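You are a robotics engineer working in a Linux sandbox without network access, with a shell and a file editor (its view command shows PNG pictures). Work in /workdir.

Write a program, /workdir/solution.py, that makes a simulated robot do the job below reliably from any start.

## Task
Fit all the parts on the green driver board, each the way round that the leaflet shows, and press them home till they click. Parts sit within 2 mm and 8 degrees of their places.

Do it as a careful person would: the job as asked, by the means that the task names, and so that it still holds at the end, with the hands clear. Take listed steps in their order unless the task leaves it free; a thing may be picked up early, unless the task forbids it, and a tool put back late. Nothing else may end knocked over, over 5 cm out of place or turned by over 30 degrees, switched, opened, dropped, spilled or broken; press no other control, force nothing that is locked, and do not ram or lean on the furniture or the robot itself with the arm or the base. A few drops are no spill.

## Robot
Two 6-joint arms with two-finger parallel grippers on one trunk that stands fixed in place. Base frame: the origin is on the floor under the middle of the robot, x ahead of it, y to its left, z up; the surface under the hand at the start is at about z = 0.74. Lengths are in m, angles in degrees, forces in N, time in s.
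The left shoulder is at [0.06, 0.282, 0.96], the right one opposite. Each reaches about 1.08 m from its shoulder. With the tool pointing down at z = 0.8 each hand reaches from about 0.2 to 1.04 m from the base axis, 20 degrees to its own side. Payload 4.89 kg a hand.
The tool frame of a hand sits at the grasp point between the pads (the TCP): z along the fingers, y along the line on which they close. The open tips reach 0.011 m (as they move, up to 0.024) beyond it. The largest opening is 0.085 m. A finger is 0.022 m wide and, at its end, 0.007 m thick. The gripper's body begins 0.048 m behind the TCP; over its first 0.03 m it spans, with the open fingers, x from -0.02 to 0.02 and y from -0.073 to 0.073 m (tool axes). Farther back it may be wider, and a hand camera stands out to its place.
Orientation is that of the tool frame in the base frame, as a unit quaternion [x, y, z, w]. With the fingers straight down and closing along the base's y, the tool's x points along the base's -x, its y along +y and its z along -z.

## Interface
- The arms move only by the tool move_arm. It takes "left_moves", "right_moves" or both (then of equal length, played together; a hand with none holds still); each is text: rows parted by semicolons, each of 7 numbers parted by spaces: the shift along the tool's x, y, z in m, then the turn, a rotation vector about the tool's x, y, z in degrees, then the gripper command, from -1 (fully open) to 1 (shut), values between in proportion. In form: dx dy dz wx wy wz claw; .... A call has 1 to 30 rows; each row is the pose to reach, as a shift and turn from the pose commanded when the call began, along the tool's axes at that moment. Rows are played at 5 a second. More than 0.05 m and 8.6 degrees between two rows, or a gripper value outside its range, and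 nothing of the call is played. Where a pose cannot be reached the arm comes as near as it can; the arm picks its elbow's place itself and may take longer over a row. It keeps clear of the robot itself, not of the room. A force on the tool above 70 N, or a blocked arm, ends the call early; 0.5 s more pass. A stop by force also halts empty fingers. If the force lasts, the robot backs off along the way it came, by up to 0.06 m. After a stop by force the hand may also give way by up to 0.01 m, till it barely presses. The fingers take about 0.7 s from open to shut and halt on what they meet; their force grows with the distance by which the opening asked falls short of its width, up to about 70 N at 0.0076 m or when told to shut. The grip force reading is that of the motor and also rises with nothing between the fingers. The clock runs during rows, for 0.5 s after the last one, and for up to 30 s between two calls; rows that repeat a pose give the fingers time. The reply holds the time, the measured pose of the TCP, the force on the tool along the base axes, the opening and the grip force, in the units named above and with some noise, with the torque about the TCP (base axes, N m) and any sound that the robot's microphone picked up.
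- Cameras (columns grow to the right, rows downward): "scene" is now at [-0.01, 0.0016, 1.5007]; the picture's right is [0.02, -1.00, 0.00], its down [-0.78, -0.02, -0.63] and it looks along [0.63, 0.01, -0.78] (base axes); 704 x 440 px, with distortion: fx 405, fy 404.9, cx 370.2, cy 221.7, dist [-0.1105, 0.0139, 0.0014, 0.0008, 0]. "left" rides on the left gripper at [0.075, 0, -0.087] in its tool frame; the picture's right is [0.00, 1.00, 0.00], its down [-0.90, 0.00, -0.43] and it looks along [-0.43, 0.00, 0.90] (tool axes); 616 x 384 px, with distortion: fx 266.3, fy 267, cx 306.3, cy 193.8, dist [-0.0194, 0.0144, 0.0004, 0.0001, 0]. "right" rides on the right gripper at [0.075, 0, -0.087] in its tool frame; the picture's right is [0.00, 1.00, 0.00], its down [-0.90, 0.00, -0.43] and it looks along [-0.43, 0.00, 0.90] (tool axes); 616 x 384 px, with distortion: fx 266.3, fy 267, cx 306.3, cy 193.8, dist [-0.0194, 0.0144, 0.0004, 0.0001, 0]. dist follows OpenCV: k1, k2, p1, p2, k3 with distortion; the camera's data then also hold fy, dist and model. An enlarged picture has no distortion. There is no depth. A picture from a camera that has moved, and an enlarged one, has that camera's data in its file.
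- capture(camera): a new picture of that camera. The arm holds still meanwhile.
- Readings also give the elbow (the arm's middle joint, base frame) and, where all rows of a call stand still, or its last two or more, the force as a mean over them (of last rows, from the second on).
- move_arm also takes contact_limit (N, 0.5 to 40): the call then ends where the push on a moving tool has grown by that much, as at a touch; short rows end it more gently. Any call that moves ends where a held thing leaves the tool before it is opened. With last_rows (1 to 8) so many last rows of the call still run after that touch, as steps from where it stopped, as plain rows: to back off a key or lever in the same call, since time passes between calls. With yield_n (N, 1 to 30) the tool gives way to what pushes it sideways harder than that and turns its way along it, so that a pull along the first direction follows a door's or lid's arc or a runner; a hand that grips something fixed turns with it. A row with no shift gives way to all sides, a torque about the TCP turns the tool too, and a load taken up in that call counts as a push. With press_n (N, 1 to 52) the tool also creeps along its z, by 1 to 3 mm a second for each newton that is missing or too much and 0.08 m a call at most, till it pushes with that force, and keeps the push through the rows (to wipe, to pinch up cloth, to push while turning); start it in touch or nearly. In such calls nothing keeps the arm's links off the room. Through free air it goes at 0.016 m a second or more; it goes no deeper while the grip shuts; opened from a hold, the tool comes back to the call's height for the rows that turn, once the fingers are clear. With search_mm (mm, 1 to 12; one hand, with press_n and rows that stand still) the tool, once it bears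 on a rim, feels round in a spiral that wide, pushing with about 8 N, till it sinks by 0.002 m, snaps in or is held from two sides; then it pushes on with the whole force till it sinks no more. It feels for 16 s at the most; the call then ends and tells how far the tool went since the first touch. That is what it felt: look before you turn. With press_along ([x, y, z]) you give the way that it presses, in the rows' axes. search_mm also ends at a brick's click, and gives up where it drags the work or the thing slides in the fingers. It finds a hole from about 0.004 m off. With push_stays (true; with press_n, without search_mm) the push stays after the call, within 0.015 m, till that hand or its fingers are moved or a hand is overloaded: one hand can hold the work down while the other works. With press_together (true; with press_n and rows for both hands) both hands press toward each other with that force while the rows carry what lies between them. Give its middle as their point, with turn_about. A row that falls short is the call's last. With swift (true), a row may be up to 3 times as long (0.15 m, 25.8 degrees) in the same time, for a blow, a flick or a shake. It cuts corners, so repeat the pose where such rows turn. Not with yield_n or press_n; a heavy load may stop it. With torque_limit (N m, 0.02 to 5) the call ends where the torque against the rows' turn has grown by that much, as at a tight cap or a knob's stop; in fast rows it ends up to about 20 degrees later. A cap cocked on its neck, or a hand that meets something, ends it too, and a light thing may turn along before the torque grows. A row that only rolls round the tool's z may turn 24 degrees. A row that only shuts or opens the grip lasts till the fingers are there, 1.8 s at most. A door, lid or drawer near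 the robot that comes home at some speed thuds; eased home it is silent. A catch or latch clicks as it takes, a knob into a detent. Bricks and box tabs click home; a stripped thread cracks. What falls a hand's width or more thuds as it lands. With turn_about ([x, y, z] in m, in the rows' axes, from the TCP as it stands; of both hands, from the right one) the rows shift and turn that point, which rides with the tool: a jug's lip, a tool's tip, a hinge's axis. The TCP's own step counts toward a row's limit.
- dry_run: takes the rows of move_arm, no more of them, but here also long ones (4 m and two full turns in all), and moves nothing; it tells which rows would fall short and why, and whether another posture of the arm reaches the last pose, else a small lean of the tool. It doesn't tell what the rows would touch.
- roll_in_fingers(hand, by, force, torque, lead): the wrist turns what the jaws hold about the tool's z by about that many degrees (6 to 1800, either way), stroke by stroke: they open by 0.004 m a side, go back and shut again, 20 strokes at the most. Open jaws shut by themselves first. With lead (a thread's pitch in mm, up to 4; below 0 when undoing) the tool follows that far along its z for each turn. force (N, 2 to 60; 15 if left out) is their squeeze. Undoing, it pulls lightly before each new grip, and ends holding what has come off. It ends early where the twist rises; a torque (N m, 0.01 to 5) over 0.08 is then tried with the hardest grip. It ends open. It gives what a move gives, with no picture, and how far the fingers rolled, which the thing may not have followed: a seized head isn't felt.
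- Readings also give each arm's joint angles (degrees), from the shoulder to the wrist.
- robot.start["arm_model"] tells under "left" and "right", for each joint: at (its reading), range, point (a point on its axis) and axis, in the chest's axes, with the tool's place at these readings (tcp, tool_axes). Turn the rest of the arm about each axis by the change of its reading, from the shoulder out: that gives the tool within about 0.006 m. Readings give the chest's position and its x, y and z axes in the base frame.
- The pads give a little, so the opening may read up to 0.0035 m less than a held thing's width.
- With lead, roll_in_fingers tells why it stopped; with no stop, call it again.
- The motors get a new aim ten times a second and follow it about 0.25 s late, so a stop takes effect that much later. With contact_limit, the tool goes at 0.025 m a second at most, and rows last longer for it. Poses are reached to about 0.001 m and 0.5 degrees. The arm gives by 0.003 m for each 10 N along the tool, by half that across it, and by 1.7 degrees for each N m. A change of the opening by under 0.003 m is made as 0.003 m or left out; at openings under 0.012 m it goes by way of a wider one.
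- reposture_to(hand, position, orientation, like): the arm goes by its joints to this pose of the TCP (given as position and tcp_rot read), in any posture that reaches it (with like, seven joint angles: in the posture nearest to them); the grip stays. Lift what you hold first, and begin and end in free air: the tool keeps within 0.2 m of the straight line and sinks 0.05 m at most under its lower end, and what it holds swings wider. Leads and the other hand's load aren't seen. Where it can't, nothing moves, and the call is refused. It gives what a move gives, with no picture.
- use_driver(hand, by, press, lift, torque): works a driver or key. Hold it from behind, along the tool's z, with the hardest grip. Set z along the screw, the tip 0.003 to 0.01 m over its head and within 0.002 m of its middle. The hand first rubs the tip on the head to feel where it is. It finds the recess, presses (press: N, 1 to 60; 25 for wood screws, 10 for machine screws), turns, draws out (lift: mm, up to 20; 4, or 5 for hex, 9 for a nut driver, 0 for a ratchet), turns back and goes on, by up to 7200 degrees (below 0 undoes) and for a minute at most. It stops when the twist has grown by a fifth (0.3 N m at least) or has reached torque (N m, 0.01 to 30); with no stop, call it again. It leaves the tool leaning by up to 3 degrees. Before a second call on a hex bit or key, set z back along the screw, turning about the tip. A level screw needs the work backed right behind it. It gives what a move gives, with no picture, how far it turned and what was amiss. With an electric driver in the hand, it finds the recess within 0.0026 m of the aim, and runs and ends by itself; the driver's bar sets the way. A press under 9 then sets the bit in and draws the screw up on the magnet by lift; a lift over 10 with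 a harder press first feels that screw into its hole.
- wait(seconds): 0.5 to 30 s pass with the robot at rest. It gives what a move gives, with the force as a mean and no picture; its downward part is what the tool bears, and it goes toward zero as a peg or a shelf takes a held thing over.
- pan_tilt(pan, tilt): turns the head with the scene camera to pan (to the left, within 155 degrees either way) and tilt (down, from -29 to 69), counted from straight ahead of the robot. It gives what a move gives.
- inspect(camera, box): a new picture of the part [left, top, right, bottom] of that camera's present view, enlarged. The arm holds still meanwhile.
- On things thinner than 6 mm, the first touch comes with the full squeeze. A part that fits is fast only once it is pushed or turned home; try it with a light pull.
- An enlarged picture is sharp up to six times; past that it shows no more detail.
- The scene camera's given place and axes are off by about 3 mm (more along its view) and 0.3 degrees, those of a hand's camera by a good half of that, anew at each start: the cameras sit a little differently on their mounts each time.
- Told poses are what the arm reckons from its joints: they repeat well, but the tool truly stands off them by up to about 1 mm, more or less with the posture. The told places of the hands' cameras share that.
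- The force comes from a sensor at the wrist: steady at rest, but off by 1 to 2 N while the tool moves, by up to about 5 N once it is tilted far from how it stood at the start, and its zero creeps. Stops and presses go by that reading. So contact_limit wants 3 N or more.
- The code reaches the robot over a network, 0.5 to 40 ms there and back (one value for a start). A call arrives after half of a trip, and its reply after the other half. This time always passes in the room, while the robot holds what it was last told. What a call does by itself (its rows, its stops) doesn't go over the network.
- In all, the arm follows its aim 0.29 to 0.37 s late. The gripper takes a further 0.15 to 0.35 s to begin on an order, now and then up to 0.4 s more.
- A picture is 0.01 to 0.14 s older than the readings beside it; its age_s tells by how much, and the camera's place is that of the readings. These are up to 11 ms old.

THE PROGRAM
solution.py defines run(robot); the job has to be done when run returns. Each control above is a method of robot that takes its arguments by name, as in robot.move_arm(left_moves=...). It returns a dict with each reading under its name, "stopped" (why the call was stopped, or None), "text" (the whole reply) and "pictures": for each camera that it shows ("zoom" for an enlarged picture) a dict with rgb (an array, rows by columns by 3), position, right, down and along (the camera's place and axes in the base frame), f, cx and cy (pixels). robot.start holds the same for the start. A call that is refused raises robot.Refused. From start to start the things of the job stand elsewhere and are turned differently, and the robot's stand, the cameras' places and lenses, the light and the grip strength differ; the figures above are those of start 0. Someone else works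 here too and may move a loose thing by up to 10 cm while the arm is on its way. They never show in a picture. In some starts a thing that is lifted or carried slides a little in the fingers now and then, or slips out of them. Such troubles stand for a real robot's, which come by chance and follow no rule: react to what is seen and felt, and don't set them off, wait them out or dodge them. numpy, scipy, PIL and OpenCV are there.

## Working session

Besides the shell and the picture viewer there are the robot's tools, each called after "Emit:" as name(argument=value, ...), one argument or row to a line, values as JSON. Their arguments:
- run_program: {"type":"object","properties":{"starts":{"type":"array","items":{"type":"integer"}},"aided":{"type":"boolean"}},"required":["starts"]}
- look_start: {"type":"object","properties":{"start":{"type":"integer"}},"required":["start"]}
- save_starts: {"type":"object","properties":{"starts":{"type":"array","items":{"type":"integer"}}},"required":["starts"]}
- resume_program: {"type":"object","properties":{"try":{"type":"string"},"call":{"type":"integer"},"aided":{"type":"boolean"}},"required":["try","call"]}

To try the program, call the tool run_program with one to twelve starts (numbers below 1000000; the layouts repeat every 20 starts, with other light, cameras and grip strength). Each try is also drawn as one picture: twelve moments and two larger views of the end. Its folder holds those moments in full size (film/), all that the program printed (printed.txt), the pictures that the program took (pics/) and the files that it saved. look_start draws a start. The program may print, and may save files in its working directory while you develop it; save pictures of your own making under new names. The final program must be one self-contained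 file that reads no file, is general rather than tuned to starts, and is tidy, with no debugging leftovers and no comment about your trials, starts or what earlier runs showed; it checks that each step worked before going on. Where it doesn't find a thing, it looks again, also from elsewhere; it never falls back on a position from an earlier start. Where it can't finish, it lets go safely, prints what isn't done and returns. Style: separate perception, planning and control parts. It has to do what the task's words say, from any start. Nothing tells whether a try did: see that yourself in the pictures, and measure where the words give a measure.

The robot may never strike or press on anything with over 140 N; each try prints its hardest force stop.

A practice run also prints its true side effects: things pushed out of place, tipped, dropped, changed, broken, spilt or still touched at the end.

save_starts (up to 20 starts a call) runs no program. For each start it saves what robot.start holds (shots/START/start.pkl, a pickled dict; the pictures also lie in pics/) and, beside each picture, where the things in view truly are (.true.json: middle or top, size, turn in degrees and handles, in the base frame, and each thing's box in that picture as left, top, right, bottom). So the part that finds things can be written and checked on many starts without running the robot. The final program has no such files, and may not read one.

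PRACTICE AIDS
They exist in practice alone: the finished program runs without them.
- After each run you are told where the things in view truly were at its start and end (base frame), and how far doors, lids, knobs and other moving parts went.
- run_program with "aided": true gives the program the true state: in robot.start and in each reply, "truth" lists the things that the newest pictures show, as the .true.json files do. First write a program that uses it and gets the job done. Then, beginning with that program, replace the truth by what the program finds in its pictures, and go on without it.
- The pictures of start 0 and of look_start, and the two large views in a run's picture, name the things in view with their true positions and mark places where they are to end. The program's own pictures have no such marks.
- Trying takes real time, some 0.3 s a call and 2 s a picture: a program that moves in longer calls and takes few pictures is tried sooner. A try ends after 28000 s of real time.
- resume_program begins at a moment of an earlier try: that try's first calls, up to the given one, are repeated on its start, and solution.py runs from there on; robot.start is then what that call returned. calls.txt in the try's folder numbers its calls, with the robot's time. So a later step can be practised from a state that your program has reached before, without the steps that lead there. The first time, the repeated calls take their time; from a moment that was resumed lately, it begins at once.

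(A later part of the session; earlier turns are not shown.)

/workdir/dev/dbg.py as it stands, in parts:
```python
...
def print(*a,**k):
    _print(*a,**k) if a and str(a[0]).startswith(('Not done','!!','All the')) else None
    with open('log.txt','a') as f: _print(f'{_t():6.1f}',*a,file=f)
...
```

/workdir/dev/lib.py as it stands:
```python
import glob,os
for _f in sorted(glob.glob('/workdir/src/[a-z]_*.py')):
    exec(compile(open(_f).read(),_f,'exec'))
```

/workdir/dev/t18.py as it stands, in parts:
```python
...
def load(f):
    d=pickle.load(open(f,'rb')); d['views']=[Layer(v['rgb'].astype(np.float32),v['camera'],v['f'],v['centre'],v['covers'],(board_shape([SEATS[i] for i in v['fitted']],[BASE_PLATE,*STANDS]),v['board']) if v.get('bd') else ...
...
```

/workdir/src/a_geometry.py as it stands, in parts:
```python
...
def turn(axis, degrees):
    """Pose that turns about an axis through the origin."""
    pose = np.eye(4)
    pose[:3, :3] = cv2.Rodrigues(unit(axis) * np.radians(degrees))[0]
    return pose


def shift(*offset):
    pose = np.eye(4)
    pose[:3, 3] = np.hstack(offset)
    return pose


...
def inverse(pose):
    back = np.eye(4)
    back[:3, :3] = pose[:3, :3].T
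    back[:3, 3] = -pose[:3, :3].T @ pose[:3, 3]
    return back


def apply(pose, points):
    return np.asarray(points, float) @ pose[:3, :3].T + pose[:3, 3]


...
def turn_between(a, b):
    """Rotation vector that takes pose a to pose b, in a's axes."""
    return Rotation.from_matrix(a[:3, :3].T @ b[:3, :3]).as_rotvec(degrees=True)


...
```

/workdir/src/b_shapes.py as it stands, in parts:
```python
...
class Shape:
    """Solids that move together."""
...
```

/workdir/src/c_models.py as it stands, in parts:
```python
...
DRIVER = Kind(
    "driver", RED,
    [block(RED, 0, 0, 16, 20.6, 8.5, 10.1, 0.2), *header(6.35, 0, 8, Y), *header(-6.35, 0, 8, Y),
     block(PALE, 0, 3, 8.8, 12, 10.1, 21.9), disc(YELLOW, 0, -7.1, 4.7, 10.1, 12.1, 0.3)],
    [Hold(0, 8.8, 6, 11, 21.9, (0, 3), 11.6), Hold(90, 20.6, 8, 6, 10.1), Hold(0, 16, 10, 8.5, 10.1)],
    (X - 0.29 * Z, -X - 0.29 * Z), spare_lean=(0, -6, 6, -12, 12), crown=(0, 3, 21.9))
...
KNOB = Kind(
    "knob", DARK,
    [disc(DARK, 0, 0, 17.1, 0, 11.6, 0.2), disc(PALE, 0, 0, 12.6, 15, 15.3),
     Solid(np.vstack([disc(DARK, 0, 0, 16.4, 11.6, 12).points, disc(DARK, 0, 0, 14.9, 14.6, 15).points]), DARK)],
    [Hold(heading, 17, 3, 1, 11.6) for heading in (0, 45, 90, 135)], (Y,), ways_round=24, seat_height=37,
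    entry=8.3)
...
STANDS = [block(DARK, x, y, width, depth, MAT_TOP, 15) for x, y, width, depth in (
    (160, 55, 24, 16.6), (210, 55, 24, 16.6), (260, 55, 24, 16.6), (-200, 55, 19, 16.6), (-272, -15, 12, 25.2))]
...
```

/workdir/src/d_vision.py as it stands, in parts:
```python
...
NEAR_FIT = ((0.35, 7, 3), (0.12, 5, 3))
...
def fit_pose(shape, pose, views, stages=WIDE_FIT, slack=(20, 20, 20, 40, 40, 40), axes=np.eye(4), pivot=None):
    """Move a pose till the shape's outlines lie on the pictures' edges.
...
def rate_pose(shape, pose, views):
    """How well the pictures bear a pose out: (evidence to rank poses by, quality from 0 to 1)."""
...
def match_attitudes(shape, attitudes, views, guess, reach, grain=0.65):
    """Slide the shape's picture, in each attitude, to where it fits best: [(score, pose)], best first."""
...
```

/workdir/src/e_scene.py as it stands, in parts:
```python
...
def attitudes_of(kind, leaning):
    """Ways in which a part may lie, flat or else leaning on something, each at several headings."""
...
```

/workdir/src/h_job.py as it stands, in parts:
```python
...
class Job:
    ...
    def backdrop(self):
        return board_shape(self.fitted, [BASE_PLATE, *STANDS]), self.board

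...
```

View /workdir/tmp/a.png

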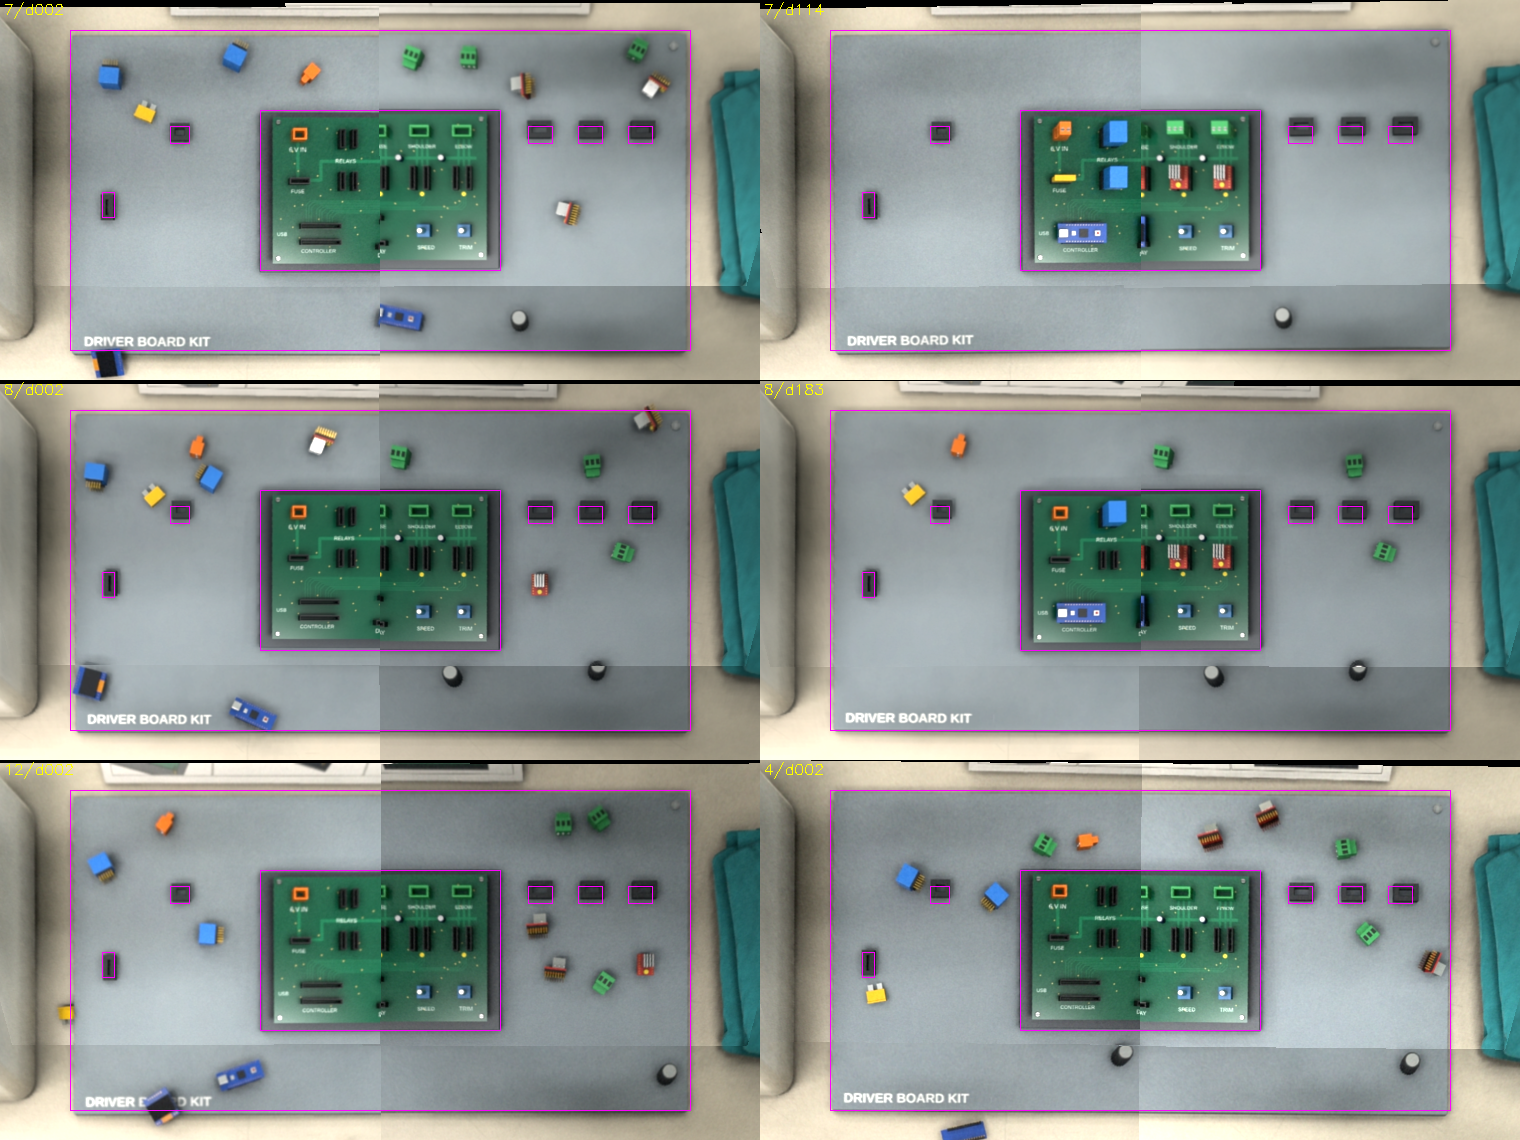

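```bash
cd /workdir/dev; cat > t31.py <<'E'
from util import *
import pickle,glob,re
from t18 import load
np.set_printoptions(suppress=True,precision=2)
# stands
b0=shift(660.2,105,739.7)@turn(Z,-90)
for n,i in ((120,0),(128,1),(233,2)):
    d=load(glob.glob(f'../runs/013_start7/d{n:03d}*.pkl')[0]); s=Shape([STANDS[i]])
    for v in d['views']: v.backdrop=None
    best=max(((lambda p:(rate_pose(s,p,d['views']),p))(fit_pose(s,b0@shift(0,dy,0),d['views'],slack=(20,20,0.01,0.01,0.01,5))) for dy in (0,4,8)),key=lambda x:x[0][0])
    print(i,best[0],apply(inverse(b0)@best[1],s.middle),apply(inverse(d['views'][0].backdrop[1] if 0 else b0),d['guess']))
print(apply(inverse(b0),pickle.load(open(glob.glob('../runs/013_start7/d114*.pkl')[0],'rb'))['board'][:3,3]), turn_between(b0,pickle.load(open(glob.glob('../runs/013_start7/d114*.pkl')[0],'rb'))['board']))
for f,kind,up in (('12/d066',DRIVER,Z),('12/d076',DRIVER,Z),('7/d112',KNOB,Y),('7/d129',KNOB,Y)):
    d=load(glob.glob('../runs/013_start'+f+'*.pkl')[0]); V=d['views']
    print(f,'old',np.array(rate_pose(kind.shape,d['pose'],V)))
    for sc,p in match_attitudes(kind.shape,attitudes_of(kind,False),V,d['guess'],14)[:6]:
        p1=fit_pose(kind.shape,p,V,slack=(20,20,20,0.1,0.1,40)); p2=fit_pose(kind.shape,p1,V,NEAR_FIT); p3=fit_pose(kind.shape,p,V)
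        print('  ',round(sc),p[2,:3],np.array(rate_pose(kind.shape,p1,V)),apply(p1,kind.shape.middle),'|',p2[2,:3],np.array(rate_pose(kind.shape,p2,V)),'|',p3[2,:3],np.array(rate_pose(kind.shape,p3,V)))
E
python t31.py
```

```text
0 (np.float64(259.3775860585304), 0.6707658866959872) [159.79  60.06  11.5 ] [160.26  65.24  17.05]
1 (np.float64(270.61728151244364), 0.6728325173544933) [211.58  60.1   11.5 ] [211.31  64.66  17.05]
2 (np.float64(276.4378545463614), 0.6783852413624327) [263.62  60.19  11.5 ] [262.56  63.43  17.05]
[-1.69 -2.44  0.05] [ 0.    0.   -0.53]
12/d066 old [22.74  0.47]
   14 [0. 0. 1.] [61.7   0.64] [395.74  32.97 749.98] | [0.2  0.01 0.98] [20.65  0.46] | [0.19 0.   0.98] [22.15  0.47]
   -17 [0. 0. 1.] [61.55  0.64] [395.74  32.97 749.98] | [0.2  0.01 0.98] [20.22  0.46] | [0.19 0.   0.98] [22.4   0.47]
   -35 [ 0. -1.  0.] [-77.41   0.12] [396.6   40.9  744.07] | [ 0.01 -1.   -0.06] [-79.86   0.13] | [ 0.15 -0.99 -0.09] [-73.34   0.14]
   -48 [ 0. -1.  0.] [-73.87   0.13] [395.24  41.62 746.47] | [ 0.06 -1.   -0.01] [-69.76   0.14] | [ 0.   -1.   -0.05] [-78.06   0.13]
   -51 [ 0. -1.  0.] [-65.31   0.14] [397.86  39.88 739.32] | [ 0.03 -1.   -0.05] [-71.92   0.14] | [ 0.07 -1.   -0.06] [-69.45   0.16]
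   -52 [0. 0. 1.] [-75.     0.23] [398.21  30.8  750.46] | [0.02 0.06 1.  ] [-70.06   0.25] | [0.02 0.06 1.  ] [-70.45   0.25]
12/d076 old [18.43  0.48]
   20 [0. 0. 1.] [63.96  0.66] [396.29  33.52 750.73] | [0.23 0.01 0.97] [18.1   0.48] | [0.23 0.01 0.97] [18.35  0.48]
   -17 [0. 0. 1.] [64.04  0.66] [396.29  33.52 750.73] | [0.23 0.01 0.97] [18.15  0.48] | [0.23 0.01 0.97] [18.05  0.48]
   -31 [ 0. -1.  0.] [-67.34   0.14] [396.5   41.5  743.54] | [ 0.1  -0.99 -0.09] [-68.79   0.15] | [ 0.14 -0.98 -0.11] [-78.06   0.13]
   -43 [ 0. -1.  0.] [-75.16   0.13] [395.72  42.14 747.39] | [ 0.01 -1.   -0.06] [-78.96   0.13] | [ 0.06 -0.99 -0.09] [-79.21   0.14]
   -49 [0. 0. 1.] [-72.09   0.24] [398.69  31.38 751.32] | [0.03 0.05 1.  ] [-69.84   0.25] | [-0.01  0.07  1.  ] [-69.62   0.25]
   -53 [ 0. -1.  0.] [-65.65   0.14] [398.12  40.58 740.41] | [ 0.08 -0.99 -0.06] [-67.6    0.17] | [ 0.05 -0.99 -0.1 ] [-83.37   0.15]
7/d112 old [167.14   0.34]
   177 [ 0.  0. -1.] [168.01   0.35] [ 451.22 -162.75  746.15] | [ 0.21  0.16 -0.96] [163.56   0.34] | [ 0.16  0.34 -0.93] [158.74   0.39]
   173 [0. 1. 0.] [158.61   0.32] [ 450.37 -161.57  747.3 ] | [0.08 0.99 0.1 ] [158.49   0.4 ] | [0.14 0.98 0.1 ] [159.36   0.4 ]
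   173 [0. 1. 0.] [159.38   0.32] [ 450.4  -161.58  747.22] | [0.09 0.99 0.1 ] [158.88   0.4 ] | [0.02 1.   0.1 ] [158.49   0.39]
   171 [0. 1. 0.] [162.36   0.33] [ 450.42 -162.02  747.19] | [0.21 0.97 0.1 ] [158.16   0.38] | [ 0.03  0.97 -0.24] [164.97   0.25]
   168 [0. 1. 0.] [157.25   0.31] [ 450.36 -161.55  747.3 ] | [0.08 0.99 0.1 ] [159.05   0.4 ] | [0.24 0.96 0.17] [143.92   0.33]
   167 [0. 1. 0.] [158.07   0.32] [ 450.36 -161.57  747.32] | [0.09 0.99 0.1 ] [158.8    0.39] | [0.1  0.99 0.1 ] [159.23   0.4 ]
7/d129 old [172.09   0.43]
   173 [0. 1. 0.] [157.29   0.31] [ 450.29 -161.32  747.38] | [0.07 0.99 0.09] [158.93   0.41] | [0.01 1.   0.09] [157.5    0.39]
   172 [ 0.  0. -1.] [167.39   0.35] [ 451.18 -162.52  746.12] | [ 0.22  0.16 -0.96] [160.35   0.32] | [ 0.21  0.26 -0.94] [158.51   0.37]
   171 [0. 1. 0.] [161.85   0.32] [ 450.31 -162.01  747.07] | [0.09 0.99 0.09] [159.43   0.41] | [ 0.09  0.99 -0.06] [161.37   0.28]
   170 [0. 1. 0.] [158.16   0.32] [ 450.31 -161.34  747.31] | [0.13 0.99 0.09] [158.91   0.4 ] | [-0.02  1.    0.09] [157.74   0.39]
   170 [0. 1. 0.] [157.92   0.31] [ 450.31 -161.33  747.35] | [0.12 0.99 0.09] [158.82   0.4 ] | [-0.04  0.99  0.09] [157.47   0.39]
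   170 [0. 1. 0.] [171.04   0.57] [ 451.43 -161.67  748.14] | [0.02 1.   0.  ] [186.83   0.76] | [-0.08  0.9  -0.43] [176.31   0.49]
```

```bash
cd /workdir; ls; wc -l src/*; ls dev; ls runs | tail -20
```

```text
dev
pics
runs
shots
solution.py
src
src_v1
start0
tmp
   93 src/a_geometry.py
   72 src/b_shapes.py
  177 src/c_models.py
  364 src/d_vision.py
  263 src/e_scene.py
  431 src/f_planning.py
  101 src/g_control.py
  360 src/h_job.py
 1861 total
base0.py
build.py
crop.py
data.py
dbg.py
e1.py
e2.py
e3.py
e4.py
e5.py
ed.py
fitp.py
ins.py
lg.py
lg.sh
lib.py
mont.py
ortho.py
params.py
sh.py
t1.py
t10.py
t11.py
t12.py
t13.py
t14.py
t15.py
t16.py
t17.py
t18.py
t19.py
t2.py
t20.py
t21.py
t22.py
t23.py
t24.py
t25.py
t26.py
t27.py
t28.py
t29.py
t3.py
t30.py
t31.py
t4.py
t5.py
t6.py
t7.py
t8.py
t9.py
util.py
x0.py
x1.py
x2.py
008_start18
008_start4
008_start7
008_start8
009_start0
010_start0
010_start8
011_start2
011_start3
011_start5
011_start8
012_start2
012_start3
012_start8
013_start0
013_start12
013_start15
013_start4
013_start7
013_start8
```

```bash
cd /workdir; cat src/a_geometry.py src/b_shapes.py src/c_models.py
```

```text
"""Fit all the parts on the driver board, in the leaflet's order, and press each home.

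Lengths are in mm and angles in degrees; only the Arm class talks metres to the robot.
A pose is a 4 x 4 matrix.  The board's frame has x to the right and y away as the leaflet
shows it, and z up from the table.  A part's frame is parallel to it when the part is fitted,
with z = 0 at the tips of its pins.
"""
import itertools
from dataclasses import dataclass, replace
from functools import cache, cached_property

import cv2
import numpy as np
from scipy.linalg import block_diag
from scipy.spatial.transform import Rotation

cv2.setNumThreads(1)


# ======================================================================================
# Geometry
# ======================================================================================

X, Y, Z = np.eye(3)


def turn(axis, degrees):
    """Pose that turns about an axis through the origin."""
    pose = np.eye(4)
    pose[:3, :3] = cv2.Rodrigues(unit(axis) * np.radians(degrees))[0]
    return pose


def shift(*offset):
    pose = np.eye(4)
    pose[:3, 3] = np.hstack(offset)
    return pose


def frame(x_axis, y_axis, z_axis, origin=(0, 0, 0)):
    pose = np.eye(4)
    pose[:3] = np.column_stack([x_axis, y_axis, z_axis, origin])
    return pose


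def inverse(pose):
    back = np.eye(4)
    back[:3, :3] = pose[:3, :3].T
    back[:3, 3] = -pose[:3, :3].T @ pose[:3, 3]
    return back


def apply(pose, points):
    return np.asarray(points, float) @ pose[:3, :3].T + pose[:3, 3]


def unit(vector):
    vector = np.asarray(vector, float)
    return vector / max(np.linalg.norm(vector), 1e-12)


def angle_between(a, b):
    return float(np.degrees(np.arccos(np.clip(unit(a) @ unit(b), -1, 1))))


def turn_between(a, b):
    """Rotation vector that takes pose a to pose b, in a's axes."""
    return Rotation.from_matrix(a[:3, :3].T @ b[:3, :3]).as_rotvec(degrees=True)


def align(a, b):
    """The smallest turn that takes direction a to direction b."""
    axis = np.cross(a, b)
    if np.linalg.norm(axis) < 1e-9:
        axis = np.cross(a, X if abs(unit(a)[0]) < 0.9 else Y)
    return turn(axis, angle_between(a, b))


def about(point, pose):
    """The same turn, made about a point."""
    return shift(point) @ pose @ shift(-np.asarray(point, float))


def blend(a, b, share):
    """The pose that share of the way from a to b."""
    vector = turn_between(a, b)
    pose = a @ turn(vector, np.linalg.norm(vector) * share)
    pose[:3, 3] = a[:3, 3] + (b[:3, 3] - a[:3, 3]) * share
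    return pose


def ramp(value, low, high):
    return np.clip((value - low) / (high - low), 0, 1)


# ======================================================================================
# Shapes: the parts, the board and the fingers as unions of convex solids
# ======================================================================================

PALE, DARK, BLUE, RED, GREEN, ORANGE, YELLOW, LACQUER = range(8)
CORNERS = np.array(list(itertools.product((-0.5, 0.5), repeat=3)))


@dataclass
class Solid:
    points: np.ndarray
    colour: int
    rounding: float = 0.0

    @property
    def bounds(self):
        return np.array([self.points.min(0) - self.rounding, self.points.max(0) + self.rounding])

    @property
    def corners(self):
        low, high = self.bounds
        return (low + high) / 2 + CORNERS * (high - low)


def block(colour, x, y, width, depth, bottom, top, rounding=0.0):
    size = np.array([width, depth, top - bottom]) - 2 * rounding
    return Solid(CORNERS * size + (x, y, (bottom + top) / 2), colour, rounding)


def disc(colour, x, y, diameter, bottom, top, rounding=0.0):
    angles = np.linspace(0, 2 * np.pi, 20, endpoint=False)
    radius = diameter / 2 - rounding
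    return Solid(np.array([(x + radius * np.cos(a), y + radius * np.sin(a), z)
                           for z in (bottom + rounding, top - rounding) for a in angles]), colour, rounding)


def header(x, y, count, along):
    """A row of pins under its black strip."""
    pins = [np.array([x, y, 0]) + along * 2.54 * (i - (count - 1) / 2) for i in range(count)]
    width, depth, _ = 2.5 + along * (2.54 * count - 2.5)
    return [block(DARK, x, y, width, depth, 6, 8.5)] + [block(YELLOW, *p[:2], 0.64, 0.64, 0, 6) for p in pins]


class Shape:
    """Solids that move together."""

    def __init__(self, solids):
        self.solids = solids
        self.points = np.vstack([s.points for s in solids])
        self.starts = np.cumsum([0] + [len(s.points) for s in solids])
        self.boxes = np.array([s.bounds for s in solids])
        self.colours = np.array([s.colour for s in solids])
        self.roundings = np.array([s.rounding for s in solids])
        self.slender = np.sort(self.boxes[:, 1] - self.boxes[:, 0])[:, 1] < 1.2
        self.low, self.high = self.boxes[:, 0].min(0), self.boxes[:, 1].max(0)
        self.middle = (self.low + self.high) / 2
        self.radius = np.linalg.norm(self.high - self.low) / 2
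        self.corners = np.vstack([s.corners for s in solids])
        # Two solids are drawn in the order that the plane between them gives.
        gaps = self.boxes[None, :, 0] - self.boxes[:, None, 1]
        apart = np.maximum(gaps, gaps.transpose(1, 0, 2))
        self.split_axis = np.where(apart[..., 2] > -0.01, 2, apart.argmax(2))
        first, second = np.indices(self.split_axis.shape)
        self.split_below = gaps[first, second, self.split_axis] > gaps[second, first, self.split_axis]
        self.split_at = np.where(self.split_below, self.boxes[first, 1, self.split_axis],
                                 self.boxes[second, 1, self.split_axis])

    def undersides(self, pose):
        """Its points at a pose, each lowered by its solid's rounding."""
        return apply(pose, self.points) - np.outer(np.repeat(self.roundings, np.diff(self.starts)), Z)


@dataclass
class Hold:
    """A pair of opposite faces that the fingers can close on."""
    heading: float      # direction of closing, from the part's x axis
    width: float
    half_length: float  # the faces' extent across the direction of closing ...
    bottom: float       # ... and along the part's z
    top: float
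    middle: tuple = (0, 0)
    lowest: float = -99  # the pads must stay above this z
    cost: float = 0


@dataclass(eq=False)
class Kind:
    """A sort of part."""
    name: str
    colour: int
    solids: list
    holds: list
    sides: tuple             # the part's axes that can point up while it lies on a side
    back: tuple = (0, 0, -1)  # the direction that points up while it lies on its back
    ways_round: int = 1      # how many turns about z leave it the same
    spare_lean: tuple = (0,)  # leans about y from which it settles upright; empty if it cannot stand
    spare_fall: tuple = (0, 25)  # leans, towards its back, from which it settles on a side
    seat_height: float = 30
    entry: float = 6         # how far over its seat it meets its socket
    crown: tuple = None      # the point to press it by, if that is not the middle of its top

    def __post_init__(self):
        self.shape = Shape(self.solids)
        self.crown = self.crown or (0, 0, self.shape.high[2])
        self.symmetries = [turn(Z, 360 * i / self.ways_round) for i in range(self.ways_round)]


def plug(name, colour, ways):
    width = 5 * ways
    places = 5 * (np.arange(ways) - (ways - 1) / 2)
    tongue = np.array([(sx * (width / 2 - 0.9 - inset), sy * (3.05 - inset), z) for sx in (-1, 1) for sy in (-1, 1)
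                       for inset, z in ((0.9, 0), (0, 0.9), (0, 6))])
    solids = [block(colour, 0, 0, width, 12, 6, 18.8, 0.5), Solid(tongue, colour),
              *[block(DARK, x, 6.02, 3.3, 0.04, 9, 14.4) for x in places],
              *[disc(PALE, x, -1.5, 3.55, 18.8, 19.05) for x in places]]
    return Kind(name, colour, solids, [Hold(0, width, 6, 6, 18.8), Hold(90, 12, width / 2, 6, 18.8)], (X, -X, Y, -Y))


CONTROLLER = Kind(
    "controller", BLUE,
    [block(BLUE, -2, 0, 45, 18, 8.5, 10.1, 0.2), *header(0, 7.6, 14, X), *header(0, -7.6, 14, X),
     block(PALE, -20.4, 0, 8.1, 7.6, 10.1, 14.1, 0.5), block(PALE, -10.3, 0, 3.3, 3.3, 10.1, 11),
     block(DARK, -1, 0, 8, 8, 10.1, 11.1), block(PALE, 11.4, 0, 4.5, 4.5, 10.1, 12)],
    [Hold(90, 18, 11, 7, 10.1), Hold(0, 45, 9, 8.5, 10.1, (-2, 0)), Hold(90, 18, 7, 7, 10.1, (13.5, 0), cost=1.5),
     Hold(90, 18, 7, 8.5, 10.1, (-17.5, 0), cost=1.5)], (Y + 0.12 * Z, -Y + 0.12 * Z),
    back=(-0.085, 0, -1), spare_lean=(0, -56, 70), spare_fall=(0,), crown=(-2, 0, 11.1))
DRIVER = Kind(
    "driver", RED,
    [block(RED, 0, 0, 16, 20.6, 8.5, 10.1, 0.2), *header(6.35, 0, 8, Y), *header(-6.35, 0, 8, Y),
     block(PALE, 0, 3, 8.8, 12, 10.1, 21.9), disc(YELLOW, 0, -7.1, 4.7, 10.1, 12.1, 0.3)],
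    [Hold(0, 8.8, 6, 11, 21.9, (0, 3), 11.6), Hold(90, 20.6, 8, 6, 10.1), Hold(0, 16, 10, 8.5, 10.1)],
    (X - 0.29 * Z, -X - 0.29 * Z), spare_lean=(0, -6, 6, -12, 12), crown=(0, 3, 21.9))
DISPLAY = Kind(
    "display", BLUE,
    [block(BLUE, 0, 0, 27.9, 27.9, 8.5, 10.1, 0.2), *header(0, 12, 7, X), *header(10.45, -12, 2, X),
     *header(-10.45, -12, 2, X), block(DARK, 0, -1, 26.6, 16.8, 10.1, 12.1),
     block(ORANGE, 0, -11.7, 12, 4.6, 10.1, 10.4)],
    [Hold(0, 27.9, 13, 7.5, 10.1), Hold(90, 27.9, 11, 7.5, 10.1)], (Y + 0.18 * Z, -Y + 0.18 * Z),
    spare_fall=(0,))
RELAY = Kind(
    "relay", BLUE, [block(BLUE, 0, 0, 15.6, 19, 8.5, 24, 0.5), *header(5.8, 0, 6, Y), *header(-5.8, 0, 6, Y)],
    [Hold(0, 15.6, 9.5, 8.5, 24), Hold(90, 19, 7.8, 8.5, 24)], (X, Y), ways_round=2)
FUSE = Kind(
    "fuse", YELLOW,
    [block(YELLOW, 0, 0, 18.2, 4.1, 6, 16.5, 0.4), block(YELLOW, 0, 0, 18.8, 5, 16.5, 18.5, 0.4),
     block(PALE, 4.6, 0, 5.2, 0.8, 0, 6), block(PALE, -4.6, 0, 5.2, 0.8, 0, 6)],
    [Hold(0, 18.5, 2.2, 9, 18.5), Hold(90, 5, 9, 12, 18.5)], (Y + 0.05 * Z,), ways_round=2, spare_lean=())
GREEN_PLUG = plug("green plug", GREEN, 3)
ORANGE_PLUG = plug("orange plug", ORANGE, 2)
KNOB = Kind(
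    "knob", DARK,
    [disc(DARK, 0, 0, 17.1, 0, 11.6, 0.2), disc(PALE, 0, 0, 12.6, 15, 15.3),
     Solid(np.vstack([disc(DARK, 0, 0, 16.4, 11.6, 12).points, disc(DARK, 0, 0, 14.9, 14.6, 15).points]), DARK)],
    [Hold(heading, 17, 3, 1, 11.6) for heading in (0, 45, 90, 135)], (Y,), ways_round=24, seat_height=37,
    entry=8.3)
KINDS = (CONTROLLER, DRIVER, DISPLAY, RELAY, FUSE, GREEN_PLUG, ORANGE_PLUG, KNOB)


@dataclass(eq=False)
class Seat:
    """A place on the board and the kind of part that belongs there."""
    label: str
    kind: Kind
    x: float
    y: float

    @property
    def pose(self):
        return shift(self.x, self.y, self.kind.seat_height)


# The leaflet's steps, in its order.
SEATS = (Seat("CONTROLLER", CONTROLLER, -66, -42),
         Seat("BASE", DRIVER, 8, 8), Seat("SHOULDER", DRIVER, 48, 8), Seat("ELBOW", DRIVER, 88, 8),
         Seat("DISPLAY", DISPLAY, 2, -42), Seat("RELAYS, far", RELAY, -40, 48), Seat("RELAYS, near", RELAY, -40, 8),
         Seat("FUSE", FUSE, -86, 8),
         Seat("BASE", GREEN_PLUG, 8, 52), Seat("SHOULDER", GREEN_PLUG, 48, 52), Seat("ELBOW", GREEN_PLUG, 88, 52),
         Seat("6 V IN", ORANGE_PLUG, -86, 52), Seat("SPEED", KNOB, 52, -42), Seat("TRIM", KNOB, 90, -42))

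TABLE_HEIGHT = 740
MAT_TOP, PRINT_TOP, SOCKET_TOP = 8, 28, 36


def socket_solids(seat):
    """What stands on the board to take a part."""
    kind, x, y = seat.kind, seat.x, seat.y
    if kind is KNOB:
        return [block(BLUE, x, y, 12, 12, PRINT_TOP, SOCKET_TOP, 0.3), disc(PALE, x, y, 5.95, SOCKET_TOP, 43.8),
                disc(PALE, x, y, 4.5, 43.8, 45.3)]
    single = {FUSE: (DARK, 18.8, 5.9), GREEN_PLUG: (GREEN, 17.8, 10.6), ORANGE_PLUG: (ORANGE, 12.8, 10.6)}
    if kind in single:
        return [block(single[kind][0], x, y, *single[kind][1:], PRINT_TOP, SOCKET_TOP)]
    strips = [solid.bounds for solid in kind.solids if solid.colour == DARK and solid.bounds[0, 2] == 6]
    marks = [disc(YELLOW, x, y - 14.5, 4.3, PRINT_TOP, PRINT_TOP + 0.05)] if kind is DRIVER else []
    return marks + [block(DARK, *((low + high) / 2)[:2] + (x, y), *(high - low)[:2] + 2.3, PRINT_TOP, SOCKET_TOP)
                    for low, high in strips]


BOARD_SOLIDS = [block(LACQUER, 0, 0, 220, 140, PRINT_TOP - 1.6, PRINT_TOP),
                *[solid for seat in SEATS for solid in socket_solids(seat)],
                *[disc(DARK, x, 27, 6, PRINT_TOP, 35) for x in (28, 68)],
                *[disc(PALE, x, 27, 5, 35, 35.1) for x in (28, 68)],
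                *[disc(PALE, x, y, 4.1, PRINT_TOP, 29.5) for x in (-105, 105) for y in (-65, 65)]]
BASE_PLATE = block(DARK, 0, 0, 240, 160, MAT_TOP, 14)
MAT = block(PALE, 0, 0, 620, 320, 0, MAT_TOP)
STANDS = [block(DARK, x, y, width, depth, MAT_TOP, 15) for x, y, width, depth in (
    (160, 55, 24, 16.6), (210, 55, 24, 16.6), (260, 55, 24, 16.6), (-200, 55, 19, 16.6), (-272, -15, 12, 25.2))]
# Room that is left to whatever stands beside and behind the mat, and to the wall on the right.
WALL = 665
KEEP_OUT = [block(PALE, -500, 5, 302, 310, 0, 84), block(PALE, -520, 5, 270, 280, 0, 135),
            block(PALE, 490, 5, 316, 260, 0, 48), block(PALE, WALL + 150, 0, 300, 1500, 0, 1000),
            *[block(PALE, 0, y + 100, 600 if y < 300 else 1400, 200, 0, (y - 160) * 1.37) for y in range(170, 370, 10)]]


def board_shape(fitted, around=()):
    """The board with the parts that are on it."""
    parts = [Solid(apply(seat.pose, solid.points), solid.colour, solid.rounding) for seat in fitted
             for solid in seat.kind.solids if solid.bounds[1, 2] + seat.kind.seat_height > SOCKET_TOP + 0.1]
    return Shape([*BOARD_SOLIDS, *parts, *around])


def tip_reach(gap):
    """How far the fingertips stand beyond the TCP at an opening."""
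    return float(np.interp(gap, (0, 9, 17, 25, 34, 42.5, 53, 64, 75, 85),
                           (24.2, 24.5, 24.4, 24, 23.1, 22.2, 20.3, 17.8, 14.6, 11)))


def pad_solids(gap):
    """The two finger pads as the camera sees them, in the tool's frame."""
    tip = tip_reach(gap)
    outline = [(6.1 + 4.75 * np.cos(a), tip - 4.75 + 4.75 * np.sin(a)) for a in np.linspace(0, np.pi / 2, 5)]
    return [Solid(np.array([(sx * x, side * (gap / 2 + y), z) for x, z in outline + [(10.85, tip - 30)]
                            for sx in (-1, 1) for y in (-0.2, 6.35)]), DARK) for side in (-1, 1)]


def finger_solids(gap):
    """Boxes round both pads, the plates behind them and the links that carry them."""
    tip, inner = tip_reach(gap), gap / 2
    spans = ((11, 0, 6.6, 38, 0), (8, 6.6, 13, 40, 7), (14, 0, 25, 62, 38))
    return [block(DARK, 0, side * (inner + (near + far) / 2), 2 * half, far - near, tip - back, tip - front)
            for half, near, far, back, front in spans for side in (-1, 1)]


# Knuckles, body, flange, side box and camera.
HAND_SOLIDS = [block(DARK, 0, 0, 36, 110, -60, -34), block(DARK, 0, 0, 40, 146, -92, -52),
               block(DARK, 0, 0, 76, 84, -200, -100), block(DARK, -43, 0, 26, 40, -124, -83),
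               block(DARK, 69, 0, 62, 34, -130, -85)]
```

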